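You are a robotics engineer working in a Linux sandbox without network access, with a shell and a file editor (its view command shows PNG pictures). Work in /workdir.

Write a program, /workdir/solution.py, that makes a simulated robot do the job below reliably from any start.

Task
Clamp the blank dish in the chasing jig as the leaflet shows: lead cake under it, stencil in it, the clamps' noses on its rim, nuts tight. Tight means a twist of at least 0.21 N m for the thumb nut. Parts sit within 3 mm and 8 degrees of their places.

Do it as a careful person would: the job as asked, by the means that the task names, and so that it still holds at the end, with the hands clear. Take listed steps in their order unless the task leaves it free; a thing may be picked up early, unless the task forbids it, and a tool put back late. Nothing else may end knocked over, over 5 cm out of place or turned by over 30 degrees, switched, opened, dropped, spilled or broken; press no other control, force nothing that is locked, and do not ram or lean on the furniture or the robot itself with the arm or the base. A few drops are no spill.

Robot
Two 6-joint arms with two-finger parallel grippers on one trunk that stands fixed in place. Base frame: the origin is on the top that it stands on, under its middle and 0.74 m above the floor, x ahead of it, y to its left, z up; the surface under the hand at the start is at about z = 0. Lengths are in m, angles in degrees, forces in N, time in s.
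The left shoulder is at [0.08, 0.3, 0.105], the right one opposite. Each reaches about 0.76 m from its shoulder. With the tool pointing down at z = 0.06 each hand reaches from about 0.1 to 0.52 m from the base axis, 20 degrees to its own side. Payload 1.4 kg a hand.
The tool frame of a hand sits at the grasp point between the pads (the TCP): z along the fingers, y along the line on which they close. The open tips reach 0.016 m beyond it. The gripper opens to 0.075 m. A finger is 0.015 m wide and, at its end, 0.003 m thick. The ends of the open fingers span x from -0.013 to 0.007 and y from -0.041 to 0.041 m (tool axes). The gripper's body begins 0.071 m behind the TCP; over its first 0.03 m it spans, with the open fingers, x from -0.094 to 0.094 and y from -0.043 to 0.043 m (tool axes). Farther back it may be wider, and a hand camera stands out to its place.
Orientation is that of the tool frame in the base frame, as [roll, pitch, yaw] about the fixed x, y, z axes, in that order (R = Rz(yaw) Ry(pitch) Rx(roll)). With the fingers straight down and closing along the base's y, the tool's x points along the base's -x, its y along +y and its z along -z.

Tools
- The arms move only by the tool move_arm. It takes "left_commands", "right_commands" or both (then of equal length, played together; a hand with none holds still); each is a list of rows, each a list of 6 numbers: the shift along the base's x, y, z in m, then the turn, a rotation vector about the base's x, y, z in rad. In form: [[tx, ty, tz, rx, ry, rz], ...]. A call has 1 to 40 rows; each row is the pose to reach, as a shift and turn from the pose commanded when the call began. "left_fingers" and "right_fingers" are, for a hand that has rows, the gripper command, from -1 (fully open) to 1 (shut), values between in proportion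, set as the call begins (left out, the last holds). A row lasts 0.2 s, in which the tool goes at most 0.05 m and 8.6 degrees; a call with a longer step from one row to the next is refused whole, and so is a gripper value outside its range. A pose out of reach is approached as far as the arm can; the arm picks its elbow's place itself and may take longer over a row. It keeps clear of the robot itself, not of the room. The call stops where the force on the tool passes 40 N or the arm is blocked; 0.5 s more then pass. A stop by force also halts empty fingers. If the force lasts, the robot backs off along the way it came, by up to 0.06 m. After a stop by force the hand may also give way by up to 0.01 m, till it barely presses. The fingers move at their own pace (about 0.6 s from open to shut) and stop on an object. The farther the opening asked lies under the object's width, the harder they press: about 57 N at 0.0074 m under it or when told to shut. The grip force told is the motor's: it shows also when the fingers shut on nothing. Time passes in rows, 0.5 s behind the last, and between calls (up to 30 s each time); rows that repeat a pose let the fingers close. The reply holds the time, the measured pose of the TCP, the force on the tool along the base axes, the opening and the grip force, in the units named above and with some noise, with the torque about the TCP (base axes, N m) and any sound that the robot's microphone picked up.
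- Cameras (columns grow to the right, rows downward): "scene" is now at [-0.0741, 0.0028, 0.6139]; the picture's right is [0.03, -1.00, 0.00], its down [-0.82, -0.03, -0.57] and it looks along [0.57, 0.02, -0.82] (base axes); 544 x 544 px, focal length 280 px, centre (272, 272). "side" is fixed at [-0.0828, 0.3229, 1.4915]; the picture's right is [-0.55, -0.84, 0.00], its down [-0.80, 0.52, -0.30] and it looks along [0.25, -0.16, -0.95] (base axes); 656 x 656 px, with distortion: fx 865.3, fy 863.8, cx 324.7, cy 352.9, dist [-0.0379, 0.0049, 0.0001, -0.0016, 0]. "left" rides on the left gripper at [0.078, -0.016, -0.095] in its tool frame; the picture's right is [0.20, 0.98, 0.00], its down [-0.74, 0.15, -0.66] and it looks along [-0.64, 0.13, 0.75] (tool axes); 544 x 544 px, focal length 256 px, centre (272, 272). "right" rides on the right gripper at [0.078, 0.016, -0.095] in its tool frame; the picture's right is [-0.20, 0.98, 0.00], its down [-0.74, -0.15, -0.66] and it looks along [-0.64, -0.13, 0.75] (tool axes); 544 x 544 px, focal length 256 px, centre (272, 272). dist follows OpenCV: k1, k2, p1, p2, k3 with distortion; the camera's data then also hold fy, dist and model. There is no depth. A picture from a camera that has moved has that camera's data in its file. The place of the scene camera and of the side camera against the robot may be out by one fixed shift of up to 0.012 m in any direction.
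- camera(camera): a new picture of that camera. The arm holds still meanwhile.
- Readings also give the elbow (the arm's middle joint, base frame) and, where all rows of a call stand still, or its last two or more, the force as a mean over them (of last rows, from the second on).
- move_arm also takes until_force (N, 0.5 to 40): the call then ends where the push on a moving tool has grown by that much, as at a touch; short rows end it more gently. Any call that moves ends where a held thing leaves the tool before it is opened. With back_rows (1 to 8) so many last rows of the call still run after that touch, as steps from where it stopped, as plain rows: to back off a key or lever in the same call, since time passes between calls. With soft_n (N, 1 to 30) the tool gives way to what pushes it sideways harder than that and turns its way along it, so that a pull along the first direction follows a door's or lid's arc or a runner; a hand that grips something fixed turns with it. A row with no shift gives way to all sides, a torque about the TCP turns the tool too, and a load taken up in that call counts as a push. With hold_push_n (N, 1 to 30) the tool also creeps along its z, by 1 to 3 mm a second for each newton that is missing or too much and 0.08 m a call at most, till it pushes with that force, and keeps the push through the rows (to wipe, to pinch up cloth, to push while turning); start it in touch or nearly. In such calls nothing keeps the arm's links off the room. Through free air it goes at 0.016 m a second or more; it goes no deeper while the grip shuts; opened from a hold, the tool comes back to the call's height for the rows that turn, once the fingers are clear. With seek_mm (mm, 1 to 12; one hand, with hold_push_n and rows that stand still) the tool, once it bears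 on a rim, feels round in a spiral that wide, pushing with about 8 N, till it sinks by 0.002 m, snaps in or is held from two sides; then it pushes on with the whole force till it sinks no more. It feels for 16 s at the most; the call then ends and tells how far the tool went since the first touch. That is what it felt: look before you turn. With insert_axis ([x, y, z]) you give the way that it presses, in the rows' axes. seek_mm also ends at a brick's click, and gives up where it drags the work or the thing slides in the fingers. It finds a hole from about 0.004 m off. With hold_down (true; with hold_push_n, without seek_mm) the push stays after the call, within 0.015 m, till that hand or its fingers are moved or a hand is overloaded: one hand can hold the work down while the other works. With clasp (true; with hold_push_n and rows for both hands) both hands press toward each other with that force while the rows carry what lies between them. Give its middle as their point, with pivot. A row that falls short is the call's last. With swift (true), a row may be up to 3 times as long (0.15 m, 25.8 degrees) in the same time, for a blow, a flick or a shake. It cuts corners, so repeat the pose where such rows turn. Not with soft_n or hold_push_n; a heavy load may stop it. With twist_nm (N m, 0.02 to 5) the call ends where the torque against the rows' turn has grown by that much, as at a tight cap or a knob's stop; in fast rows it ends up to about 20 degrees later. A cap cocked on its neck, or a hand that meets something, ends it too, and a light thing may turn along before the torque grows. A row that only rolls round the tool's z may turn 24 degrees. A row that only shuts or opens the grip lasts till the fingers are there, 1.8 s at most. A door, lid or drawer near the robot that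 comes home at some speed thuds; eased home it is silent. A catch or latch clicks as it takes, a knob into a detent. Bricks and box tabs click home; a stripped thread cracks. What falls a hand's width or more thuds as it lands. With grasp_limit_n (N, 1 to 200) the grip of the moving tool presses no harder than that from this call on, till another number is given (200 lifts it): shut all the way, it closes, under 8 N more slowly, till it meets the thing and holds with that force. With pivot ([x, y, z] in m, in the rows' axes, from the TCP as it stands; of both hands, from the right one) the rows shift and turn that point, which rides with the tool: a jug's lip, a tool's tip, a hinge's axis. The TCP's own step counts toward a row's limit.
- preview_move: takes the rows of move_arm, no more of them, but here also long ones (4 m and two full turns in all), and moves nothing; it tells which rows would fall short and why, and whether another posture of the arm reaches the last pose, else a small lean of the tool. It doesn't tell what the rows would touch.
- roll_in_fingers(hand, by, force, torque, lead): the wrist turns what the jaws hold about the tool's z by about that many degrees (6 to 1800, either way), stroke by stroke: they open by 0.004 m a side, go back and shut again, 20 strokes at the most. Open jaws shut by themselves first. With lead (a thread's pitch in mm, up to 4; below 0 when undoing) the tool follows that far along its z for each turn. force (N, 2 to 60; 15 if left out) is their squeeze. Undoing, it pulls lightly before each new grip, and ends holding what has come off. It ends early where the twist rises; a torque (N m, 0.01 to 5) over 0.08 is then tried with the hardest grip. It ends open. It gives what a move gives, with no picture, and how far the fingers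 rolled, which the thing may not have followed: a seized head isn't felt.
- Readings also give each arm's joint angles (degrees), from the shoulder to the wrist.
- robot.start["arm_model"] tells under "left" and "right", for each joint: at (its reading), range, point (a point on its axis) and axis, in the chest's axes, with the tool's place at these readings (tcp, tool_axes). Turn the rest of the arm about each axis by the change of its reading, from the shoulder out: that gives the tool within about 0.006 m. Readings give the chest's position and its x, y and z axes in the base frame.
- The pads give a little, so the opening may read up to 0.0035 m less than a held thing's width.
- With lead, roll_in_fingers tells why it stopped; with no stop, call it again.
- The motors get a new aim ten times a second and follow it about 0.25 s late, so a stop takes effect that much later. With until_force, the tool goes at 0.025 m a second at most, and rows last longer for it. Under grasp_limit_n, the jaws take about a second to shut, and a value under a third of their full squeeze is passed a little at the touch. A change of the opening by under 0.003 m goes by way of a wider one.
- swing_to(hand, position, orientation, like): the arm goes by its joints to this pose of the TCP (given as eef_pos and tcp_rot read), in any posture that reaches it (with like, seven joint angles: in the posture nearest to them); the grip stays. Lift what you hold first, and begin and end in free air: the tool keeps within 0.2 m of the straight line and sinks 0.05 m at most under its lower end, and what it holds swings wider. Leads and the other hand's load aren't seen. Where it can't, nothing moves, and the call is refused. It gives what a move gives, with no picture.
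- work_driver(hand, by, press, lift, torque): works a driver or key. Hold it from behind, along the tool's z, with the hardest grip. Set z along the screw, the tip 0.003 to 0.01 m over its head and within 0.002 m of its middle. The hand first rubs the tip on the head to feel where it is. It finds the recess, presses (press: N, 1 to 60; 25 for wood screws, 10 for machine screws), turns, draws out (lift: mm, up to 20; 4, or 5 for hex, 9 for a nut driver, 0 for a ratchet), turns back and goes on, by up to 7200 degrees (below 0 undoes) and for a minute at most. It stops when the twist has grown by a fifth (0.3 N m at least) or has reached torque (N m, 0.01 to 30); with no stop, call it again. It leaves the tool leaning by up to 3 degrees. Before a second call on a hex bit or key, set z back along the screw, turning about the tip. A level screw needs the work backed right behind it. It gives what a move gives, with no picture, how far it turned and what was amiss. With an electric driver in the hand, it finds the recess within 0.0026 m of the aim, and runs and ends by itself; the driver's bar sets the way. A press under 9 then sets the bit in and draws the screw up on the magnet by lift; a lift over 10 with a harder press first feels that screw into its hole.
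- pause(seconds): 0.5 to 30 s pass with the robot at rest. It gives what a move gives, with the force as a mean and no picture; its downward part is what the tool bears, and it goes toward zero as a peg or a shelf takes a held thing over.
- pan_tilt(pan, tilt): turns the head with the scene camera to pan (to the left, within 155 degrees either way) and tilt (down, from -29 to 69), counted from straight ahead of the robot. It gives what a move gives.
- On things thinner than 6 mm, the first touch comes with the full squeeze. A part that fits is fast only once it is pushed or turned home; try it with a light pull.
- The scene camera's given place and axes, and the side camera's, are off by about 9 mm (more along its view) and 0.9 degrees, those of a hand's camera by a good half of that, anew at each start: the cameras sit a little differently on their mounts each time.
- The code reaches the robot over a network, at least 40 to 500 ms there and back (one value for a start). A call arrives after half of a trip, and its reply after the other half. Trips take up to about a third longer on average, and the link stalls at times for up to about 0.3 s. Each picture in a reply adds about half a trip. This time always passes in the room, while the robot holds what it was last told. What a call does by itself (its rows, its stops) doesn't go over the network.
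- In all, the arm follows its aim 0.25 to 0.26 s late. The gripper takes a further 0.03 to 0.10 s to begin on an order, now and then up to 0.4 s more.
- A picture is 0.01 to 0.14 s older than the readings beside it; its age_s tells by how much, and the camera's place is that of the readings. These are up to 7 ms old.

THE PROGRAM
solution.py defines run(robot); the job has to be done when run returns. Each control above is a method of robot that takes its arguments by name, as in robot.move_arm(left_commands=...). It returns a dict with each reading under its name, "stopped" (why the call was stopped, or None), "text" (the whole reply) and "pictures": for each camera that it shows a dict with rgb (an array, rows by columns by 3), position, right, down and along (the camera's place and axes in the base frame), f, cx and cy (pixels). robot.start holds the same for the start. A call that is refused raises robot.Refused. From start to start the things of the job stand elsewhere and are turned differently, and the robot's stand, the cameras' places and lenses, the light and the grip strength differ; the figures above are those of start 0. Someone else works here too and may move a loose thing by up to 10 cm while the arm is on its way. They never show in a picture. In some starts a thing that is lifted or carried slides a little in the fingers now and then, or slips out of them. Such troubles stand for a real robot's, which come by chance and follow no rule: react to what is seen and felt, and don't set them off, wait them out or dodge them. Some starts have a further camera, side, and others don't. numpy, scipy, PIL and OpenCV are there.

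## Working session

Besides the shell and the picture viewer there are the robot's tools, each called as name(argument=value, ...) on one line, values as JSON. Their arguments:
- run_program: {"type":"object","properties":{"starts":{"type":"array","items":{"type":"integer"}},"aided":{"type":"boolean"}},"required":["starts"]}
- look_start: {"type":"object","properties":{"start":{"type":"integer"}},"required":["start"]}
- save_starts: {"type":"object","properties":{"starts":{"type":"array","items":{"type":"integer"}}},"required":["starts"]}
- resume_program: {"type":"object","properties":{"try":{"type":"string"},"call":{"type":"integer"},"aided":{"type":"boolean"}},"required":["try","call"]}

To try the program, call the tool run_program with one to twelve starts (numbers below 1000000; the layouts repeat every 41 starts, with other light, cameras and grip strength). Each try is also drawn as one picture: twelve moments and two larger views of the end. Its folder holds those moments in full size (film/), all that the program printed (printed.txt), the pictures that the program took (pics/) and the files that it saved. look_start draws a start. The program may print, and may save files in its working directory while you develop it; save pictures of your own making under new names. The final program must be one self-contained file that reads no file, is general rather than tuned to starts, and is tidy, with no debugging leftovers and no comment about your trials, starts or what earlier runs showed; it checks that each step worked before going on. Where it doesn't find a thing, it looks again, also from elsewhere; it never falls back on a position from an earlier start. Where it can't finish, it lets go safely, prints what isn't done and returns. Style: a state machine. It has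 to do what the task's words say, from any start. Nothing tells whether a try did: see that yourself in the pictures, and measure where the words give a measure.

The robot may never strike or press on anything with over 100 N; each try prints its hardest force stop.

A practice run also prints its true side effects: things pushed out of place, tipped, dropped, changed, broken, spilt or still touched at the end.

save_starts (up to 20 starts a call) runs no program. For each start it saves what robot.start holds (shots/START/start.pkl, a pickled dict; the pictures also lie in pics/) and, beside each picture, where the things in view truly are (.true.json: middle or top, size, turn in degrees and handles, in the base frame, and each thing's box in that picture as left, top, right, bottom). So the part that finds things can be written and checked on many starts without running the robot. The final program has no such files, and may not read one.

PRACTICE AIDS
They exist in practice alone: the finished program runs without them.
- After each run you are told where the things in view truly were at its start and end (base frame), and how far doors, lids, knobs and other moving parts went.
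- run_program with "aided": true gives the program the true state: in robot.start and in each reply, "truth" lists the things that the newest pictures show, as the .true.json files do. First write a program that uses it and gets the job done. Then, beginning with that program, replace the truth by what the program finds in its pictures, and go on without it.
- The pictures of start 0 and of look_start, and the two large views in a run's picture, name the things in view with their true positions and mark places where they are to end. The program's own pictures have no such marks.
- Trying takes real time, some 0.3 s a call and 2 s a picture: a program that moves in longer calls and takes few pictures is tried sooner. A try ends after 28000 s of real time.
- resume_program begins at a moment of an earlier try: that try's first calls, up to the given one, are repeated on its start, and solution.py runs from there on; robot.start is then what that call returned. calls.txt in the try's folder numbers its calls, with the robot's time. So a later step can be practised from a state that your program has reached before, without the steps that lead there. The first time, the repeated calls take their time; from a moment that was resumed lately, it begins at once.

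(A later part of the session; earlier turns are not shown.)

```bash
cd /workdir && cat src/d_arm.py src/e_calib.py
```

```text
# ---------------------------------------------------------------- arms

SIDES = {'left': 1.0, 'right': -1.0}
SHOULDER, UPPER_ARM, FOREARM, WRIST = 0.02, 0.264, np.hypot(0.06, 0.245), 0.074
BEND = np.arctan2(0.06, 0.245)
TOOL = np.array([0.044, 0.0, 0.1663])
LOWEST = np.array([-148, -88, 17, -88, -88, -118]) * DEG
HIGHEST = np.array([148, 118, 175, 88, 88, 118]) * DEG
MOUNTS = {'left': twist([0.0779, -0.0162, -0.095, -0.5998, -0.48814, 1.30365]),
          'right': twist([0.0779, 0.0162, -0.095, -0.51513, -0.63265, 1.68977])}
STIFFNESS = np.array([80.0, 80.0, 80.0, 10.0, 10.0, 10.0])
FRICTION = np.array([0.4, 1.0, 0.85, 0.75, 0.65, 0.6]) * DEG
LEVERS = np.array([0.4, 0.4, 0.35, 0.25, 0.18, 0.1])
TUCKED, AT_EASE = np.array([[-32, 106, 80, 0, 0], [10, 75, 80, 0, 0]]) * DEG
FULL_OPENING = 75 * MM
GRIPPER_ROW = 385


def base_of(name):
    return np.array([0.06, 0.3 * SIDES[name], 0.105])


def link_frames(name, q):
    """Frames at the shoulder, the elbow, the forearm's end, the wrist and the TCP."""
    swing = frame(base_of(name), rz(q[..., 0]))
    shoulder = swing @ frame((SHOULDER, 0, 0), ry(q[..., 1]))
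    elbow = shoulder @ frame((0, 0, UPPER_ARM), ry(q[..., 2]))
    forearm = elbow @ frame((-0.06, 0, 0.245), ry(q[..., 3]))
    wrist = forearm @ frame((0, 0, WRIST), rx(q[..., 4]) @ rz(q[..., 5]))
    return shoulder, elbow, forearm, wrist, wrist @ frame(TOOL)


def forward(name, q):
    return link_frames(name, q)[-1]


def inverse(name, pose):
    """The joints for a pose or an array of poses; beyond its reach the arm is stretched out."""
    x, y, z = np.moveaxis(apply(pose, -TOOL) - base_of(name), -1, 0)
    swing = np.arctan2(y, x)
    axes = rz(-swing) @ pose[..., :3, :3]
    pitch = np.arctan2(axes[..., 0, 2], axes[..., 2, 2]) % (2 * np.pi)
    out, up = np.hypot(x, y) - SHOULDER - WRIST * np.sin(pitch), z - WRIST * np.cos(pitch)
    cosine = np.clip((out * out + up * up - UPPER_ARM ** 2 - FOREARM ** 2) / (2 * UPPER_ARM * FOREARM), -1, 1)
    elbow = np.arccos(cosine)
    shoulder = np.arctan2(out, up) - np.arctan2(FOREARM * np.sin(elbow), UPPER_ARM + FOREARM * cosine)
    return np.stack([swing, shoulder, elbow + BEND, pitch - shoulder - elbow - BEND,
                     np.arcsin(np.clip(-axes[..., 1, 2], -1, 1)), np.arctan2(axes[..., 1, 0], axes[..., 1, 1])], -1)


def usable(q, margin=3 * DEG):
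    """Whether joints are within their ranges, with the wrist clear of the base's axis."""
    out = SHOULDER + UPPER_ARM * np.sin(q[..., 1]) + FOREARM * np.sin(q[..., 1] + q[..., 2] - BEND) \
        + WRIST * np.sin(q[..., 1:4].sum(-1))
    return np.all((q > LOWEST + margin) & (q < HIGHEST - margin), -1) & (out > 50 * MM)


def balls_along(a, b, radius, count):
    return np.c_[np.linspace(a, b, count), np.broadcast_to(radius, count)] * MM


@lru_cache(None)
def hand_balls(name, opening_mm):
    """Balls (x, y, z, radius) that fill the fingers, the gripper's body and the camera."""
    side, balls = SIDES[name], []
    for z in (13, 8, 2, -5, -13, -23, -34, -47, -60):
        front, back, inner, outer = (np.interp(-z, -FINGER[:, 0], column) for column in FINGER.T[1:])
        radius, count = (outer - inner) / 2, 3 + int((front - back) / 15)
        for y in np.array([1, -1]) * (opening_mm / 2 + inner + radius):
            balls.append(balls_along((front - radius, y, z), (back + radius, y, z), radius, count))
    for y in (-22, 22):
        balls.append(balls_along((-72, y, -88), (-16, y, -88), 24, 3))
    balls.append(balls_along((-44, 0, -112), (-44, 0, -140), 42, 2))
    balls.append(balls_along((10, -8 * side, -118), (62, -14 * side, -108), 14, 3))
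    balls.append(balls_along((82, -17 * side, -100), (82, -17 * side, -100), 19, 1))
    return np.vstack(balls)


LINK_BALLS = (balls_along((0, 0, 160), (0, 0, 264), np.array([38, 42, 45, 50]), 4),
              balls_along((-60, 0, 20), (-60, 0, 245), np.array([48, 44, 38, 38, 38, 42]), 6),
              balls_along((0, 0, 74), (-55, 0, 74), 40, 2))


def arm_balls(name, q, hand):
    """Centres and radii of the balls that fill an arm, the hand's first."""
    shoulder, elbow, forearm, _, tool = link_frames(name, q)
    groups = list(zip((tool, shoulder, elbow, forearm), (hand, *LINK_BALLS)))
    return (np.concatenate([apply(pose, balls[:, :3]) for pose, balls in groups], -2),
            np.concatenate([balls[:, 3] for _, balls in groups]))


class Link:
    """Passes calls to the robot and keeps the newest readings."""

    def __init__(self, robot):
        self.robot = robot
        self.readings = robot.start
        self.log = [('start', {}, robot.start, None)]  #DEV

    def call(self, control, **arguments):
        try:
            reply = getattr(self.robot, control)(**arguments)
        except self.robot.Refused as refusal:
            raise Trouble(f'{control} was refused: {refusal}') from None
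        if 'left_eef_pos' in reply:
            self.readings = reply
        self.log.append((control, arguments, {k: v for k, v in reply.items() if k != 'pictures'}, {k: {a: b for a, b in v.items() if a != 'rgb'} for k, v in reply.get('pictures', {}).items()}))  #DEV
        return reply

    def picture(self, camera):
        return self.call('camera', camera=camera)['pictures'][camera]

    def scene(self, pan, tilt):
        self.call('pan_tilt', pan=float(np.clip(pan / DEG, -150, 150)), tilt=float(np.clip(tilt / DEG, 0, 68)))
        view = View(self.picture('scene'))
        view.index = len(self.log) - 1  #DEV
        VIEWS.append(dict(index=view.index, name='scene', pose=view.pose, t=self.readings['t']))  #DEV
        return view


class Arm:
    """One arm with its hand camera.

    Joints are counted as the motors read them. Poses are true ones: the readings with the
    joints' offsets and the base's shift, both measured with the camera. Commands lead the
    wanted joints by the lag that friction causes, which is learnt on the way.
    """

    def __init__(self, link, name):
        self.link, self.name = link, name
        self.errors = np.zeros(9)
        self.mount = MOUNTS[name]
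        self.band, self.bias, self.load = FRICTION.copy(), np.zeros(6), None
        self.home = self.aim = self.joints
        self.aim_known, self.barred = True, []
        self.mount_quality = 0.0
        picture = link.readings.get('pictures', {}).get(name) or link.picture(name)
        self.picture_shift = picture['position'] - (self.reading @ self.mount)[:3, 3]
        self.measure_mount(picture)

    @property
    def reading(self):
        readings = self.link.readings
        axes = Rotation.from_euler('xyz', readings[self.name + '_tcp_rot'], degrees=True).as_matrix()
        return frame(readings[self.name + '_eef_pos'], axes)

    @property
    def joints(self):
        return inverse(self.name, self.reading)

    @property
    def width(self):
        return max(self.link.readings[self.name + '_gripper_width'], 0.0)

    @property
    def pose(self):
        return self.pose_at(self.joints)

    def pose_at(self, q, errors=None):
        errors = self.errors if errors is None else errors
        return shifted(forward(self.name, q + errors[:6]), errors[6:])

    def joints_for(self, pose):
        return inverse(self.name, shifted(pose, -self.errors[6:])) - self.errors[:6]

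    def need(self, pose):
        q = self.joints_for(pose)
        if not usable(q, 0.3 * DEG):
            raise Trouble(f'the {self.name} arm does not reach {np.round(pose[:3, 3], 3)}')
        return q

    def send(self, aims, opening=None, stride=35 * MM, turn=8 * DEG, rest=2, **options):
        """Takes the command through the given joints."""
        path = [self.aim]
        for aim in aims:
            start, aim = path[-1], np.clip(aim, LOWEST, HIGHEST)
            for count in itertools.count(1):
                steps = [start + (aim - start) * k / count for k in range(count + 1)]
                poses = [forward(self.name, q) for q in steps]
                moves = np.array([untwist(inv(a) @ b) for a, b in zip(poses, poses[1:])])
                if np.linalg.norm(moves[:, :3], axis=1).max() <= stride \
                        and np.linalg.norm(moves[:, 3:], axis=1).max() <= turn:
                    break
            path += steps[1:]
        path = path[1:] + [path[-1]] * rest
        if opening is not None:
            options[self.name + '_fingers'] = float(np.clip(1 - 2 * opening / FULL_OPENING, -1, 1))
        while path:
            origin, poses = forward(self.name, self.aim), forward(self.name, np.array(path[:40]))
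            rows = np.c_[poses[:, :3, 3] - origin[:3, 3], turn_of(poses[:, :3, :3] @ origin[:3, :3].T)]
            rows = list(itertools.takewhile(lambda row: np.linalg.norm(row[3:]) < 170 * DEG, rows.tolist()))
            reply = self.link.call('move_arm', **{self.name + '_commands': rows}, **options)
            short = re.search(r'out of reach.*?row (\d+)', reply['text'])
            if reply['stopped'] or short:
                self.aim, self.aim_known = self.joints + self.sag(self.joints), False
                if short and len(path) > 1:
                    row = int(short[1]) - 1
                    self.barred.append(path[row])
                    self.send(path[max(row - 4, 0):row][:1], rest=1) if row else None
                raise Trouble(f"the {self.name} arm stopped: {reply['stopped'] or 'out of reach'}")
            self.aim, path = path[len(rows) - 1], path[len(rows):]

    def sag(self, q):
        """How far the command has to lead the joints for the hand to stay there without friction."""
        if self.load is None:
            return self.bias
        weight, centre = self.load
        heights = [apply(self.pose_at(q + step), centre)[2] for step in 1e-5 * np.eye(7, 6)]
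        return self.bias + weight * (np.array(heights[:6]) - heights[6]) / 1e-5 / STIFFNESS

    def recover_aim(self):
        """In free air, sets the command to a known pose again after a stop has changed it."""
        if self.aim_known:
            return
        aim = np.clip(self.joints + self.sag(self.joints), LOWEST + DEG, HIGHEST - DEG)
        pose = forward(self.name, aim)
        with contextlib.suppress(Trouble):
            self.link.call('swing_to', hand=self.name, position=pose[:3, 3].tolist(),
                           orientation=Rotation.from_matrix(pose[:3, :3]).as_euler('xyz', degrees=True).tolist(),
                           like=list(self.link.readings[self.name + '_joint angles']))
            self.aim, self.aim_known = aim, True

    def follow(self, goals, free=True, least=0.15 * DEG, extra=0.0, **options):
        """Takes the joints through the goals, each led by its friction in the way it turns."""
        here = start = self.joints
        sense, aims = np.zeros(6), []
        for goal in goals:
            moving = np.abs(goal - here) > least
            way = np.sign(goal - here) * moving
            if np.any(way != sense):
                aims.append(here + self.sag(here) + way * self.band)
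            start, here, sense = here, np.where(moving, goal, here), way
            aims.append(here + self.sag(here) + sense * (self.band + extra))
        self.send(aims, **options)
        if free:
            reached = self.joints
            surplus = self.aim - reached - self.sag(reached) - sense * self.band
            surplus = np.clip(surplus, -0.6 * DEG, 0.6 * DEG) * ((reached - start) * sense > 0.1 * DEG)
            self.bias = self.bias + 0.45 * surplus
            self.band = np.clip(self.band + 0.25 * sense * surplus, 0.4 * FRICTION, 2.2 * FRICTION)

    def glide(self, pose, stride=15 * MM, **options):
        """Goes to the pose in a straight line."""
        start = self.pose
        count = int(np.linalg.norm(pose[:3, 3] - start[:3, 3]) / (20 * MM)) + 1
        goals = [self.need(between(start, pose, k / count)) for k in range(1, count + 1)]
        self.follow(goals, stride=stride, **options)

    def settle(self, pose, point=(0, 0, 0), within=0.6 * MM, upright=2.5 * MM, rounds=14, free=True):
        """Brings a point that rides with the tool exactly over its place, at last by the wrist alone."""
        goal, place, extra = self.need(pose), apply(pose, point), np.zeros(6)
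        for attempt in range(rounds):
            here = self.joints
            miss = place - apply(self.pose, point)
            turn = turn_of(pose[:3, :3] @ self.pose[:3, :3].T)
            step = np.where(np.abs(goal - here) > np.array([0.35, 0.5, 0.4, 9, 9, 9]) * DEG, goal - here, 0)
            if abs(miss[2]) > upright:
                step[1:3] = (goal - here)[1:3]
            print('      settle', attempt, np.round(miss * 1e3, 1), np.round(turn / DEG, 1), np.round((goal - here) / DEG, 2)) if VERBOSE > 1 else None  #DEV
            if attempt > rounds // 2:
                step[:] = 0
            if not step.any() and np.linalg.norm(miss[:2]) < within and abs(turn[2]) < 1.0 * DEG:
                break
            step[3:] = self.wrist_step(here + step, pose, point)
            step *= np.abs(step) > np.array([0.1, 0.1, 0.1, 0.07, 0.1, 0.5]) * DEG
            self.follow([here + step], free, least=1e-6, extra=extra, stride=5 * MM, rest=1)
            extra = (extra + 0.15 * DEG) * (step != 0) * (np.abs(self.joints - here) < 0.07 * DEG)
        print('    settled', attempt, np.round((place - apply(self.pose, point)) * 1e3, 1), np.round(turn / DEG, 1)) if VERBOSE > 0 else None  #DEV
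        return np.linalg.norm((place - apply(self.pose, point))[:2]) < 2 * within

    def dipped(self, q, depth):
        """The joints with the hand lowered by the shoulder alone, which leaves the others' friction at rest."""
        radius = np.linalg.norm((self.pose_at(q)[:3, 3] - base_of(self.name))[:2]) - SHOULDER
        return q + np.eye(6)[1] * depth / radius

    def wrist_step(self, q, pose, point):
        """The turn of the wrist's joints that brings the point over its place and keeps the heading."""
        def miss(joints):
            now = self.pose_at(joints)
            return np.r_[(apply(pose, point) - apply(now, point))[:2], 0.03 * turn_of(pose[:3, :3] @ now[:3, :3].T)]

        rates = np.array([miss(q) - miss(q + step) for step in 1e-5 * np.eye(6)[3:]]).T / 1e-5
        return np.linalg.lstsq(rates, miss(q), rcond=None)[0]

    def set_fingers(self, opening, **options):
        self.send([], opening, rest=4, **options)

    def look(self):
        """A picture of the hand camera, with the gripper masked out."""
        picture = self.link.picture(self.name)
        q = inverse(self.name, shifted(camera_pose(picture), -self.picture_shift) @ inv(MOUNTS[self.name]))
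        if self.mount_quality < 0.85 and self.width > 0.9 * FULL_OPENING:
            self.measure_mount(picture)
        view = View(picture, self.pose_at(q) @ self.mount)
        view.joints, view.tool = q, self.pose_at(q)
        view.blocked[GRIPPER_ROW:] = True
        view.screens = fingers_shape(self.width).moved(view.tool).solids
        view.fingers = [apply(view.tool, np.vstack(pair)) for side in (1, -1)
                        for pair in itertools.pairwise(finger_sections(self.width, side))]
        view.index = len(self.link.log) - 1  #DEV
        VIEWS.append(dict(index=view.index, name=self.name, joints=q, pose=view.pose, mount=self.mount, width=self.width, errors=self.errors.copy(), t=self.link.readings['t']))  #DEV
        return view

    def measure_mount(self, picture):
        """Finds how the camera sits on the hand from how it sees the fingers."""
        view = View(picture, np.eye(4))
        view.blocked[GRIPPER_ROW:] = True
        shape, nominal = fingers_shape(self.width), inv(MOUNTS[self.name])
        spread = (5 * MM,) * 3 + (0.25 * DEG,) * 3
        for x, y in itertools.product((-4 * MM, 0, 4 * MM), repeat=2):
            fit = view.fit(shape, nominal @ frame((x, y, 0)), spread, (10, 6, 4, 3, 2, 2), nominal)
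            if fit.quality > self.mount_quality:
                self.mount, self.mount_quality = inv(fit.pose), fit.quality


# ---------------------------------------------------------------- calibration

class Calibration:
    """Solves for the jig's pose and the arms' errors from views of the jig."""

    ERROR_SPREAD = np.r_[np.array([2, 0.8, 0.8, 3.5, 3.5, 2]) * DEG, 20 * MM, 20 * MM, 6 * MM]

    def __init__(self, arms, jig):
        self.arms, self.sightings = arms, []
        self.guess = np.array([jig[0, 3], jig[1, 3], yaw_of(jig)])
        self.place = self.guess.copy()

    @property
    def jig(self):
        return flat(*self.place)

    def add(self, arm, view, fit):
        floor = np.diag(np.array([0.4 * MM] * 3 + [0.15 * DEG] * 3) ** 2)
        covariance = np.linalg.inv(fit.weight + 1e-3 * np.eye(6)) + floor
        self.sightings.append((arm, view.joints, inv(view.pose) @ fit.pose,
                               np.linalg.cholesky(np.linalg.inv(covariance)).T))
        start = np.concatenate([self.place] + [a.errors for a in self.arms])
        solution = least_squares(self.misfit, start, loss='soft_l1', f_scale=2.0, x_scale='jac', max_nfev=12).x
        self.place = solution[:3]
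        for a, errors in zip(self.arms, solution[3:].reshape(-1, 9)):
            a.errors = errors

    def misfit(self, x):
        jig, errors = flat(*x[:3]), dict(zip(self.arms, x[3:].reshape(-1, 9)))
        terms = [(x[:3] - self.guess) / [15 * MM, 15 * MM, 3 * DEG]]
        for arm in self.arms:
            slip = (arm.pose_at(arm.home, errors[arm]) - forward(arm.name, arm.home))[:3, 3]
            terms += [errors[arm] / self.ERROR_SPREAD, slip / (5 * MM)]
        for arm, q, seen, weight in self.sightings:
            terms.append(weight @ untwist(inv(arm.pose_at(q, errors[arm]) @ arm.mount @ seen) @ jig))
        return np.concatenate(terms)
```

```bash
cd /workdir && cat src/f_space.py src/g_find.py
```

```text
# ---------------------------------------------------------------- obstacles

Block = namedtuple('Block', 'pose half ring radius')


def slab(pose, xs, ys, zs):
    """A box between the given limits in mm."""
    low, high = np.array([xs, ys, zs]).T * MM
    return Block(pose @ frame((low + high) / 2), (high - low) / 2, 0.0, 0.0)


def drum(pose, radius, zs, ring=0):
    """An upright cylinder; with ring, a tube of that radius whose wall is twice radius thick."""
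    return slab(pose, (0, 0), (0, 0), zs)._replace(ring=ring * MM, radius=radius * MM)


def outline_of(block):
    corners = np.array(list(itertools.product((-1, 1), repeat=3))) * block.half
    circle = rz(np.arange(0, 360, 30) * DEG)[:, :, 0] * (block.ring + block.radius)
    return apply(block.pose, (corners[:, None] + circle).reshape(-1, 3))


def gaps(blocks, points):
    """The distance from each point to the nearest of the blocks."""
    into = np.array([inv(block.pose)[:3] for block in blocks], np.float32)
    sizes = np.array([[*block.half, block.ring, block.radius] for block in blocks], np.float32)
    local = points.astype(np.float32) @ into[:, :, :3].reshape(-1, 3).T + into[:, :, 3].ravel()
    beyond = np.abs(local.reshape(*points.shape[:-1], -1, 3)) - sizes[:, :3]
    side = np.sqrt(np.maximum(beyond[..., 0], 0) ** 2 + np.maximum(beyond[..., 1], 0) ** 2)
    side, height = np.abs(side - sizes[:, 3]) - sizes[:, 4], beyond[..., 2]
    return np.where((side > 0) & (height > 0), np.sqrt(side ** 2 + height ** 2), np.maximum(side, height)).min(-1)


def base_blocks(name):
    base = flat(*base_of(name)[:2])
    return [slab(base, (-37, 37), (-101, 101), (0, 20)), drum(base, 42, (0, 70)), drum(base, 56, (70, 145))]


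def jig_blocks(jig):
    blocks = [drum(jig, 122, (0, 16)), slab(jig, (-12, 12), (-141, 141), (0, 10))]
    for turn in (0, 120, 240):
        post = jig @ flat(0, 0, turn * DEG)
        blocks += [slab(post, (79, 116), (-17, 17), (0, 51)), slab(post, (102, 116.5), (-17, 17), (51, 63)),
                   drum(post @ flat(STUD_CIRCLE, 0), 3, (51, 86))]
    return blocks


def leaflet_blocks(leaflet):
    board = leaflet @ frame((-96.5 * MM, 0, 0), ry(29 * DEG))
    return [slab(board, (-8, 25), (-222, 222), (0, 312)), slab(leaflet, (-20, 105), (-222, 222), (0, 130))]


def part_blocks(kind, pose):
    return {'cake': [drum(pose, 28, (0, 14))],
            'dish': [drum(pose, 3, (0, 31), ring=67), drum(pose, 64, (0, 8))],
            'stencil': [drum(pose, 60.5, (0, 2)), drum(pose, 11, (0, 36))],
            'clamp': [slab(pose, (-26, 25), (-10, 10), (0, 12))],
            'nut': [drum(pose, 14, (0, 15))]}[kind]


def arm_blocks(name, q):
    shoulder, elbow, forearm, _, tool = link_frames(name, q)
    return [drum(shoulder, 38, (-30, 220)), drum(elbow @ frame(axes=rx(90 * DEG)), 50, (-48, 48)),
            slab(elbow, (-100, -22), (-45, 45), (-30, 285)), slab(forearm, (-92, 38), (-38, 38), (0, 112)),
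            drum(tool @ frame((-44 * MM, 0, 0)), 42, (-180, -100)), slab(tool, (-96, 8), (-62, 62), (-105, -45)),
            slab(tool, (-60, 8), (-52, 52), (-45, 16)), slab(tool, (8, 100), (-34, 34), (-130, -80))]


MAST = [drum(np.eye(4), 60, (0, 34)), drum(np.eye(4), 48, (34, 85)), drum(frame(axes=ry(-5.5 * DEG)), 28, (85, 520))]
HEAD = drum(frame(axes=ry(-5.5 * DEG)), 110, (520, 700))
BASES = base_blocks('left') + base_blocks('right')
SELF_MARGIN = 12 * MM


class Space:
    """Tells how far an arm, and what it carries, stays from the obstacles and from the table."""

    def __init__(self, arm, blocks, opening, carried=()):
        self.arm, self.blocks = arm, blocks
        self.hand = np.vstack([np.reshape(carried, (-1, 4)), hand_balls(arm.name, round(opening / MM))])

    def clearance(self, joints):
        """The gaps to the nearest obstacle and to the table, for each row of joints.

        The robot guards itself by its readings, so that gap is reckoned without the errors.
        """
        if not len(joints):
            return np.zeros((2, 0))
        arm, count = self.arm, len(self.hand)
        centres, radii = arm_balls(arm.name, joints, self.hand)
        shoulder = link_frames(arm.name, joints)[0]
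        hand = (centres[:, :count] - shoulder[:, None, :3, 3]) @ shoulder[:, :3, :3]
        hand[..., 2] -= np.clip(hand[..., 2], 0, UPPER_ARM)
        limits = [(np.linalg.norm(hand, axis=2) - radii[:count]).min(1) - 36 * MM,
                  (gaps(BASES, centres) - radii).min(1) - SELF_MARGIN]
        limits += [np.abs(joints - q) @ LEVERS - 20 * MM for q in arm.barred]
        centres = arm_balls(arm.name, joints + arm.errors[:6], self.hand)[0] + arm.errors[6:]
        limits.append((gaps(self.blocks, centres) - radii).min(1))
        return np.array([np.min(limits, 0), (centres[..., 2] - radii).min(1)])

    def room(self, joints):
        """The clearance in transit, where the table may bear parts that were not seen."""
        gap, height = self.clearance(joints)
        return np.minimum(gap, height - 32 * MM)

    def route(self, goal, margin=20 * MM, count=300):
        """A free way from the arm's joints to the goal, straight or over random waypoints."""
        ends = np.array([self.arm.joints, goal])
        end_places, end_room = self.arm.pose_at(ends)[:, :3, 3], self.room(ends)

        def length(a, b):
            return np.linalg.norm((a - b) * LEVERS, axis=-1)

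        def passable(a, b):
            steps = np.linspace(a, b, int(np.abs(b - a) @ LEVERS / (15 * MM)) + 2)
            away = np.linalg.norm(self.arm.pose_at(steps)[:, None, :3, 3] - end_places, axis=2)
            return np.all(self.room(steps) >= np.minimum(margin, (end_room - 2 * MM + 0.15 * away).min(1)))

        def way_to(node, tree):
            nearest = sorted(tree[1:], key=lambda way: length(way[-1], node))[:2]
            return next((way + [node] for way in tree[:1] + nearest if passable(way[-1], node)), None)

        if passable(*ends):
            return [goal]
        nodes = ends[0] + np.clip(RANDOM.uniform(-0.3, 1.3, (count, 1)), 0, 1) * (ends[1] - ends[0])
        nodes += RANDOM.uniform([-30, -55, -25, -35, -20, -40], [30, 0, 40, 15, 20, 40], (count, 6)) \
            * RANDOM.uniform(0.15, 1, (count, 1)) * DEG
        nodes = np.vstack([nodes[usable(nodes)]] + [np.r_[end[0], TUCKED] for end in ends])
        nodes = nodes[self.room(nodes) >= min(margin, end_room.min() + 5 * MM)]
        trees = [[[end]] for end in ends]
        for node in nodes[np.argsort(length(nodes, ends[0]) + length(nodes, ends[1]))]:
            out, back = ways = [way_to(node, tree) for tree in trees]
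            if out and back:
                return out[1:] + back[-2::-1]
            for tree, way in zip(trees, ways):
                tree += [way] if way else []
        if margin > 10 * MM:
            return self.route(goal, 10 * MM, 2 * count)
        raise Trouble(f'the {self.arm.name} arm finds no free way')


# ---------------------------------------------------------------- finding things

GRID = 2.5 * MM
GRID_X, GRID_Y = np.arange(-0.35, 0.9, GRID), np.arange(-0.95, 0.95, GRID)
CELLS = np.stack(np.broadcast_arrays(GRID_X[:, None], GRID_Y, 0.0), -1)
RADII = {'cake': 28 * MM, 'dish': 70 * MM, 'stencil': 60 * MM, 'clamp': 26 * MM, 'nut': 14 * MM}
HEIGHTS = {'cake': 14 * MM, 'dish': 31 * MM, 'stencil': 36 * MM, 'clamp': 12 * MM, 'nut': 15 * MM}
# A part's patch of colour: its radius, the gap to the bench around it, its height, and the least quality of a fit.
LOOKS = {'dish': (70 * MM, 15 * MM, 22 * MM, 0.6), 'stencil': (60 * MM, 10 * MM, 3 * MM, 0.75),
         'cake': (28 * MM, 5 * MM, 10 * MM, 0.82), 'nut': (14 * MM, 6 * MM, 10 * MM, 0.78),
         'clamp': (17 * MM, 13 * MM, 11 * MM, 0.62)}
Tones = namedtuple('Tones', 'blue red light known')


def overhead(view, height, within=True):
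    """The picture laid on a level plane, as tones against those of the table around."""
    pixels = view.project(CELLS + height * UP)
    known = view.clear(pixels) & within
    red, green, blue = np.moveaxis(np.log(np.maximum(view.sample(pixels), 0) + 4), 2, 0)
    tones = []
    for tone in (blue - (red + green) / 2, red - green, (red + green + blue) / 3):
        tone = np.where(known, tone - np.median(tone[known] if known.any() else tone), 0)
        coarse = np.clip(tone[::4, ::4] * 100 + 128, 0, 255).astype(np.uint8)
        usual = cv2.resize(cv2.medianBlur(coarse, 41), tone.shape[::-1]) / 100 - 1.28
        tones.append(tone - usual)
    return Tones(*tones, known)


def ramp(value, low, high):
    return np.clip((value - low) / (high - low), 0, 1)


def disc_sum(image, radius):
    disc = cv2.getStructuringElement(cv2.MORPH_ELLIPSE, (2 * round(radius / GRID) + 1,) * 2).astype(np.float32)
    return cv2.filter2D(image.astype(np.float32), -1, disc, borderType=cv2.BORDER_CONSTANT), disc.sum()


def patches(like, known, radius, gap, least, rim=12 * MM, most=8):
    """Places where a disc of that radius has the wanted colour and its surroundings have not."""
    (inner, area), (seen, _) = disc_sum(like * known, radius), disc_sum(known, radius)
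    sums = [disc_sum(image, radius + gap + rim)[0] - disc_sum(image, radius + gap)[0] for image in (like * known, known)]
    score = inner / np.maximum(seen, 0.6 * area) - sums[0] / np.maximum(sums[1], 1)
    peaks = (score == ndimage.maximum_filter(score, round(2 * (radius + gap) / GRID))) & (score > least) & (sums[1] > 10)
    return [(GRID_X[i], GRID_Y[j]) for i, j in sorted(zip(*np.nonzero(peaks)), key=lambda p: -score[p])[:most]]


def find_jig(view, blocks, tilt):
    """The jig is a dark bluish disc; tilt says how far the camera may be off."""
    view = view.without([outline_of(block) for block in blocks])
    tones = overhead(view, PLATE_TOP)
    like = ramp(tones.blue, 0.1, 0.24) * ramp(-tones.light, 0.1, 0.35)
    spread = (20 * MM, 20 * MM, 3 * MM + 0.1 * tilt, tilt, tilt, 6 * DEG)
    return best_of(view.search(JIG, [flat(*place, turn * DEG) for turn in range(-80, 40, 6)], 12, spread, 1, 6)
                   for place in patches(like, tones.known, PLATE_RADIUS, 0, 0.15, most=3))


def find_leaflet(view, blocks, jig):
    """The leaflet stands behind the jig and faces it."""
    poses = [jig @ flat(x, y, turn * DEG) for x in (0.23, 0.29, 0.35) for y in (-0.12, -0.04, 0.04, 0.12)
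             for turn in range(-24, 25, 4)]
    view = view.without([outline_of(block) for block in blocks])
    return view.search(LEAFLET, poses, 18, (50 * MM, 50 * MM, 5 * MM, 0.7 * DEG, 0.7 * DEG, 6 * DEG), 1, 12)


def spread_of(kind, side, height, tilt, turn):
    return side, side, height, tilt, tilt, turn if kind == 'clamp' else 1e-4


def on_bench(jig, points):
    x, y, _ = np.moveaxis(apply(inv(jig), points), -1, 0)
    return (np.abs(x) < 0.40) & (y > -0.71) & (y < 0.54)


def likeness(kind, tones):
    """How well each cell has the colour of that kind of part."""
    blue, red, light, known = tones
    if kind in ('dish', 'nut'):
        return ramp(-blue, 0.2, 0.45) * (red < 0.42)
    if kind == 'stencil':
        return ramp(red, 0.25, 0.5)
    if kind == 'cake':
        return ramp(blue, 0.08, 0.18) * (light > -0.5)
    return np.maximum(ramp(blue, 0.03, 0.1), ramp(np.abs(light), 0.12, 0.3) * (blue > -0.1)) * (light > -0.6)


def find_parts(view, jig):
    """The parts that a picture shows on the bench, as pairs of kind and fit."""
    eye, found = view.pose[:3, 3], []
    within = on_bench(jig, CELLS) & (np.linalg.norm((CELLS - eye)[..., :2], axis=2) < 2.4 * eye[2])
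    for kind, (radius, gap, height, least) in LOOKS.items():
        tones = overhead(view, height, within)
        like = likeness(kind, tones)
        places = patches(like, tones.known, radius, gap, 0.2)
        if kind == 'clamp':
            places = patches(-tones.light, tones.known & (tones.blue > -0.2), 3 * MM, 3 * MM, 0.15, 3 * MM, 5) + places
        for place in places:
            if not view.clear(view.project(np.array([*place, height]))):
                continue
            turns = range(0, 360, 15) if kind == 'clamp' else [0]
            span = view.span(flat(*place), 6 * MM + 0.25 * radius)
            fit = view.search(SHAPES[kind], [flat(*place, turn * DEG) for turn in turns], span,
                              spread_of(kind, 15 * MM, 1 * MM, 0.5 * DEG, 15 * DEG))
            inside = np.linalg.norm(CELLS[..., :2] - fit.pose[:2, 3], axis=2) < 0.8 * radius
            if fit.quality > least and fit.share > 0.3 and (like * tones.known)[inside].mean() > 0.25:
                found.append((kind, fit))
                view = view.without([outline_of(block) for block in part_blocks(kind, fit.pose)])
    return found
```

```bash
cd /workdir && cat src/h_plan.py src/i_world.py exp/head.py
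```

```text
# ---------------------------------------------------------------- planning

Seat = namedtuple('Seat', 'kind pose')
Grip = namedtuple('Grip', 'tool width opening cost')
Plan = namedtuple('Plan', 'cost arm grip tool spot')
NO_PLAN = Plan(np.inf, None, None, None, None)
Stroke = namedtuple('Stroke', 'arm grip turns')

STUDS = [flat(0, 0, turn * DEG) @ flat(STUD_CIRCLE, 0, np.pi) for turn in (0, 120, 240)]
SEATS = [Seat(kind, frame(height * MM * UP)) for kind, height in (('cake', 16), ('dish', 25.5), ('stencil', 34))] \
    + [Seat(kind, raised(stud, height * MM)) for kind, height in (('clamp', 56), ('nut', 76)) for stud in STUDS]
TURNS = frame(axes=rz(np.arange(0, 360, 15) * DEG))
PAD = np.array([-2.0, 0.0, 8.0]) * MM
HOVER = 55 * MM
RELAY_COST = 6.0
STROKE_STEP = 5 * DEG

# Where a part is gripped, in mm and degrees: y, the fingertips' height, the heading and the roll
# of the jaws, the part's width there, the opening and an extra cost.
GRIP_SITES = {'cake': [(0, 5.5, 0, 0, 55, 73, 0)],
              'dish': [(66.5 * side, 13, 0, -9 * side, 4.5, 28, 0) for side in (1, -1)],
              'stencil': [(0, 20, 0, 0, 20.5, 42, 0)],
              'clamp': [(0, 3, heading, 0, 19.5, 35, 0) for heading in (0, 180)]
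              + [(0, 3, heading, 0, 50.5, 68, 3) for heading in (-90, 90)],
              'nut': [(0, 3.5, 0, 0, 26.3, 43, 0)]}


def grip_at(site, lean):
    y, height, heading, roll, width, opening, cost = site
    axes = rx(roll * DEG) @ downward(heading * DEG, lean * DEG)
    lowest = ((finger_sections(0, 1)[0] - PAD) @ axes[2]).min()
    tool = frame((0, y * MM, height * MM - lowest), axes) @ frame(-PAD)
    return Grip(tool, width * MM, opening * MM, cost + (lean / 20) ** 2)


LEANS = (-40, -30, -20, -10, 0, 10, 20, 28, 35, 42, 48, 54)
GRIPS = {kind: [grip_at(site, lean) for site in sites for lean in LEANS] for kind, sites in GRIP_SITES.items()}
# Where shut fingertips press on a part to drag it, in mm: ahead of its middle, and how high.
DRAG_SITES = {'cake': (10, 14), 'dish': (45, 8), 'stencil': (46, 2), 'clamp': (0, 12), 'nut': (0, 15)}


def alike(kind, pose):
    """The poses in which a part lies as it does at the given one."""
    return pose[..., None, :, :] @ (TURNS[:1] if kind == 'clamp' else TURNS)


def backed(tool, height):
    """The tool lifted off its work, and drawn back a little where it reaches far over the table."""
    along = tool[..., :3, 2] * [1, 1, 0]
    slanted = (np.linalg.norm(along, axis=-1) > 0.4) & (tool[..., 2, 3] < 45 * MM)
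    return shifted(tool, height * (UP - 0.6 * along * slanted[..., None]))


def posture_cost(q):
    margins = np.maximum(np.minimum(q - LOWEST, HIGHEST - q), 1e-3)
    cost = ((4 * DEG / margins) ** 2).sum(-1) + (q[..., 4] / DEG / 50) ** 2 + (q[..., 5] / DEG / 130) ** 2
    return np.where(usable(q), cost + (12 * DEG / margins[..., 2]) ** 2, np.inf)


def holding_costs(arm, grips, poses, blocks=None):
    """What it costs to hold a part at each pose with each grip; without blocks, by reach alone."""
    costs = []
    for grip in grips:
        tools = poses @ grip.tool
        low, high = arm.joints_for(tools), arm.joints_for(backed(tools, HOVER))
        cost = (posture_cost(low) + posture_cost(high)) / 2 + grip.cost
        able = np.isfinite(cost)
        if blocks is not None and able.any():
            space = Space(arm, blocks, grip.opening)
            gap, height = space.clearance(low[able])
            gap = np.minimum(gap, space.clearance(high[able])[0] - 3 * MM)
            cost[able] += np.where((gap > 1.5 * MM) & (height > 0.5 * MM), (7 * MM / np.maximum(gap, 1e-6)) ** 2, np.inf)
        costs.append(cost)
    return np.array(costs)


def relay_spots(world, part):
    """Free places on the bench around the jig."""
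    local = np.array(list(itertools.product(np.arange(-0.28, 0.26, 0.035), np.arange(-0.47, 0.48, 0.035), [0.0])))
    places = apply(world.jig, local)
    return frame(places[gaps(world.blocks(but=part), places + 8 * MM * UP) > RADII[part.kind] + 25 * MM])


def plan_move(world, part, goal):
    """The cheapest way to take a part to its goal, straight or by putting it down and gripping anew."""
    kind, poses, picks, puts = part.kind, alike(part.kind, part.pose), {}, {}
    blocks = {arm: world.blocks(but=part, mover=arm) for arm in world.arms}
    for arm in world.arms:
        costs = holding_costs(arm, GRIPS[kind], poses, blocks[arm])
        finals = holding_costs(arm, GRIPS[kind], alike(kind, goal), blocks[arm]).min(1)
        for index, (grip, cost, final) in enumerate(zip(GRIPS[kind], costs, finals)):
            tools = poses @ grip.tool
            cost = cost + 0.3 * np.linalg.norm(arm.joints_for(backed(tools, HOVER)) - arm.joints, axis=1)
            if np.isfinite(cost.min()):
                picks[arm, index] = Plan(cost.min(), arm, grip, tools[cost.argmin()], None)
            if np.isfinite(final) and (kind != 'clamp' or grip.width < 30 * MM):
                puts[arm, index] = final
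    plans = [picks[key]._replace(cost=picks[key].cost + puts[key]) for key in picks if key in puts]
    best = min(plans, key=lambda plan: plan.cost, default=NO_PLAN)
    if not picks or not puts or best.cost < RELAY_COST + min(p.cost for p in picks.values()) + min(puts.values()):
        return best

    def relay_costs(spots, checked):
        """For each spot and turn, the cost of coming by it, and for each pick that of getting there."""
        turned = spots[:, None] @ TURNS
        stay = {(arm, index): holding_costs(arm, [GRIPS[kind][index]], turned, blocks[arm] if checked else None)[0]
                for arm, index in {**picks, **puts}}
        first = np.array([picks[key].cost + stay[key] for key in picks])
        second = np.min([puts[key] + stay[key] for key in puts], 0)
        detour = sum(np.linalg.norm(spots[:, :2, 3] - end[:2, 3], axis=1) for end in (part.pose, goal))
        second = second if kind == 'clamp' else second.min(1, keepdims=True)
        return first.min(0) + second + RELAY_COST + 2 * detour[:, None], first

    spots = relay_spots(world, part)
    hopes = relay_costs(spots, False)[0].min(1)
    for tried, index in enumerate(np.argsort(hopes)):
        if hopes[index] + 0.2 * tried >= best.cost:
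            break
        (totals,), first = relay_costs(spots[index:index + 1], True)
        turn = totals.argmin()
        if totals[turn] < best.cost:
            pick = list(picks.values())[first[:, 0, turn].argmin()]
            best = pick._replace(cost=totals[turn], spot=spots[index] @ TURNS[turn])
    return best


def plan_drag(world, part):
    """The cheapest way to drag a part that cannot be gripped to where it can."""
    best, (ahead, height) = NO_PLAN, DRAG_SITES[part.kind]
    presses = [grip_at((0, height, 0, 0, 0, 0, 0), lean) for lean in LEANS]
    blocks = {arm: world.blocks(but=part, mover=arm) for arm in world.arms}
    for way, length in itertools.product(TURNS[::2, :3, 0], (50 * MM, 90 * MM)):
        start, spot = frame(part.pose[:3, 3] + ahead * MM * way), shifted(part.pose, length * way)
        track = np.linspace(part.pose[:3, 3], spot[:3, 3], 6) + 8 * MM * UP
        room = gaps(world.blocks(but=part), track) - RADII[part.kind]
        if room.min() < min(room[0], 10 * MM) - 1 * MM or not on_bench(world.jig, spot[:3, 3] + 60 * MM * way):
            continue
        later = min(holding_costs(arm, GRIPS[part.kind], alike(part.kind, spot), blocks[arm]).min() for arm in world.arms)
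        for arm in world.arms if later < best.cost else ():
            costs = later + sum(holding_costs(arm, presses, pose @ TURNS, blocks[arm])
                                for pose in (start, shifted(start, length * way)))
            index, turn = np.unravel_index(costs.argmin(), costs.shape)
            if costs.min() < best.cost:
                best = Plan(costs.min(), arm, presses[index], start @ TURNS[turn] @ presses[index].tool, spot)
    return best


def nearest_spot(world, arm, part, grip):
    """A free spot close by on which the arm can put down what it holds."""
    spots = relay_spots(world, part)
    for spot in sorted(spots, key=partial(apart, arm.pose)):
        costs = holding_costs(arm, [grip], spot @ TURNS, world.blocks(part, arm))[0]
        if costs.min() < grip.cost + 4:
            return spot @ TURNS[costs.argmin()]
    raise Trouble(f'there is no place to put the {part.kind} down')


def plan_stroke(world, nut, place):
    """The arm, the grip and the headings, in clockwise order, that turn a nut best."""
    turns, options = np.arange(2 * np.pi, -2 * np.pi, -STROKE_STEP), []
    poses = frame(place, rz(turns))
    for arm in world.arms:
        blocks = world.blocks(but=nut, mover=arm)
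        for lean in range(-30, 36, 5):
            grip = grip_at((0, 0, 0, 0, 26.3, 44, 0), lean)
            q = arm.joints_for(poses @ grip.tool)
            able = usable(q, 5 * DEG) & usable(arm.joints_for(raised(poses @ grip.tool, 28 * MM)), 1 * DEG) \
                & (q[:, 2] > 30 * DEG)
            able[able] = Space(arm, blocks, grip.opening).clearance(q[able])[0] > 4.5 * MM
            for (run,) in ndimage.find_objects(ndimage.label(able)[0]):
                spare = max(run.stop - run.start - 41, 0) // 2
                run = slice(run.start + spare, run.stop - spare)
                options.append((5 * (run.stop - run.start) - 2.5 * abs(lean), Stroke(arm, grip, turns[run])))
    options = [option for option in options if len(option[1].turns) > 6]
    if not options:
        raise Trouble('no arm can turn the nut')
    return max(options, key=lambda option: option[0])[1]


def viewpoints(space, target, near, far, count=2500):
    """Free joints from which the hand's camera has the target in the open part of its picture."""
    arm, (x, y, _) = space.arm, target - base_of(space.arm.name)
    heading, lean, roll = RANDOM.uniform([-100, -30, -20], [100, 45, 20], (count, 3)).T * DEG
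    axes = downward(np.arctan2(y, x) + heading, lean) @ rx(roll)
    sight = unit(RANDOM.uniform([-0.2, -0.5, 1], [0.2, -0.25, 1], (count, 3))) * RANDOM.uniform(near, far, (count, 1))
    q = arm.joints_for(frame(target - np.einsum('nij,nj->ni', axes, apply(arm.mount, sight)), axes))
    q = q[usable(q, 6 * DEG) & (q[:, 2] > 35 * DEG)][:300]
    return q[space.room(q) > 30 * MM]


# ---------------------------------------------------------------- what is known

SURE = {'cake': 0.7, 'dish': 0.55, 'stencil': 0.6, 'clamp': 0.5, 'nut': 0.6}


class Part:
    def __init__(self, kind, fit, distance):
        self.kind, self.pose, self.quality, self.distance = kind, level(fit.pose), fit.quality, distance
        self.seat, self.failures, self.misses = None, 0, 0
        self.turned, self.idle, self.tightenings = 0.0, [], 0

    @property
    def worth(self):
        return self.quality * RADII[self.kind] ** 0.5 / (0.5 + self.distance)


class World:
    """The places of the jig, the leaflet and the parts, as last seen."""

    def __init__(self, arms):
        self.arms, self.parts = arms, []
        self.jig = self.leaflet = None
        self.parking = {arm: arm.joints for arm in arms}

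    def fixtures(self):
        blocks = MAST + BASES
        if self.jig is not None:
            blocks += jig_blocks(self.jig) + [slab(self.jig, (425, 900), (-2000, 2000), (0, 2000))]
        return blocks + (leaflet_blocks(self.leaflet) if self.leaflet is not None else [])

    def blocks(self, but=None, mover=None):
        """The obstacles for an arm, with the other one parked."""
        blocks = self.fixtures() + [HEAD]
        for part in self.parts:
            blocks += part_blocks(part.kind, part.pose) if part is not but else []
        for arm in self.arms:
            if mover not in (None, arm):
                blocks += [block._replace(radius=block.radius + SELF_MARGIN, half=block.half + SELF_MARGIN * UP)
                           for block in arm_blocks(arm.name, self.parking[arm])]
        return blocks

    def in_the_way(self, looker=None):
        """What a camera may see apart from the table and the loose parts."""
        blocks = self.fixtures()
        for arm in self.arms:
            blocks += arm_blocks(arm.name, arm.joints + arm.errors[:6]) if arm is not looker else []
        return blocks

    def loose(self, kind):
        return [part for part in self.parts if part.kind == kind and part.seat is None]

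    def seated(self, index):
        return next((part for part in self.parts if part.seat == index), None)

    def screened(self, view, but):
        """The view with the parts that may stand in front of the wanted one."""
        view = copy.copy(view)
        for part in self.parts:
            if part is not but and (part.distance < 0.3 or part.kind == 'dish'):
                view.screens = view.screens + SHAPES[part.kind].moved(part.pose).solids
        return view

    def refit(self, view, part, pose, reach, height=1 * MM, tilt=0.5 * DEG):
        """Fits a part near the given pose."""
        turns = [0] if part.kind != 'clamp' else range(0, 360, 15) if part.distance > 0.2 else [0, -12, 12]
        return self.screened(view, part).search(
            SHAPES[part.kind], [pose @ flat(0, 0, turn * DEG) for turn in turns], view.span(pose, reach),
            spread_of(part.kind, reach, height, tilt, 15 * DEG), keep=6)

    def locate(self, view, part, reach):
        """Finds a loose part near its expected place; the fit says how well."""
        fit = self.refit(view, part, part.pose if part.pose[2, 3] > 8 * MM else raised(part.pose, -part.pose[2, 3]), reach)
        if fit.quality > SURE[part.kind] and fit.share > 0.4:
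            part.pose, part.quality, part.distance = level(fit.pose), 1.0, view.distance(fit.pose)
            return True
        return False

    def take_in(self, view, looker=None, keep=None):
        """Brings the loose parts up to date with a picture, unless they were seen from nearer by."""
        view = view.without([outline_of(block) for block in self.in_the_way(looker)])
        for part in list(self.parts):
            if part.seat is None and part is not keep and view.distance(part.pose) < min(part.distance, 0.25):
                shape = SHAPES[part.kind]
                seen = len(self.screened(view, part).edges(shape, part.pose)[0])
                if seen > 0.85 * len(shape.seen_from((inv(part.pose) @ view.pose)[:3, 3])) \
                        and not self.locate(view, part, 25 * MM):
                    self.parts.remove(part)
        for kind, fit in find_parts(view, self.jig):
            new = Part(kind, fit, view.distance(fit.pose))
            same = [part for part in self.parts if apart(part.pose, fit.pose) < max(RADII[kind], RADII[part.kind])
                    + 0.03 * max(new.distance, part.distance) * (part.kind == kind)]
            if all(part is not keep and part.seat is None and new.worth > part.worth for part in same):
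                self.parts = [part for part in self.parts if part not in same] + [new]




import pickle
VERBOSE = 0
VIEWS, TORQUES, STATES = [], [], []
UNITS = np.r_[[1e3] * 3, [1 / DEG] * 3]
NAMES = {'lead cake': 'cake', 'blank dish': 'dish', 'scale stencil': 'stencil', 'strap clamp': 'clamp', 'thumb nut': 'nut'}
np.set_printoptions(precision=2, suppress=True, linewidth=200)
LOG = []
def show(T): return '%s %s' % (np.round(T[:3, 3] * 1e3, 1), np.round(Rotation.from_matrix(T[:3, :3]).as_euler('xyz', degrees=True), 1))
def note(job, *what):
    LOG.append('%d t%.0f ' % (len(job.link.log) - 1, job.link.readings['t']) + ' '.join(map(str, what)))
    if len(what) == 1 and isinstance(what[0], str):
        w = job.world
        STATES.append(dict(n=len(job.link.log) - 1, state=what[0], jig=w.jig, leaflet=w.leaflet, step=job.step, parts=[dict(p.__dict__) for p in w.parts], hold=job.hold, arm=job.arm and job.arm.name, parking={a.name: q for a, q in w.parking.items()}, arms={a.name: {k: copy.copy(v) for k, v in a.__dict__.items() if k != 'link'} for a in job.arms}, scene_error=job.scene_error))
def off_truth(job, kind, pose):
    t = [t for t in job.link.log[-1][2].get('truth', []) if NAMES.get(t['name']) == kind]
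    if not t: return ''
    c = apply(pose, (-0.45 * MM * (kind == 'clamp'), 0, HEIGHTS[kind] / 2))
    t = min(t, key=lambda t: np.linalg.norm(t['centre'] - c))
    return 'off %s yaw %.0f tilt %s' % (np.round((c - t['centre']) * 1e3, 1), wrap(yaw_of(pose) - (t['yaw'] + 180) * DEG) / DEG * (kind == 'clamp'), t['tilt'])
_print = print
def print(*a):
    LOG.append('>> ' + ' '.join(map(str, a))); _print(*a)
def dump(job):
    open('notes.txt', 'w').write('\n'.join(LOG) + '\n')
    pickle.dump(dict(log=job.link.log, views=VIEWS, states=STATES), open('log.pkl', 'wb'))
def truth_of(job, kind, pose):
    t = [t for t in job.link.log[-1][2].get('truth', []) if NAMES.get(t['name']) == kind]
    if not t: return ''
    t = min(t, key=lambda t: np.linalg.norm(t['centre'] - pose[:3, 3]))
    return 'true %s tilt %s' % (np.round(apply(inv(job.world.jig), np.array(t['centre'])) * 1e3, 1), t['tilt'])
def inventory(job):
    return ' '.join('%s(%.0f,%.0f q%.2f)' % (p.kind[:2], *p.pose[:2, 3] / MM, p.quality) for p in sorted(job.world.parts, key=lambda p: p.kind) if p.seat is None)
```

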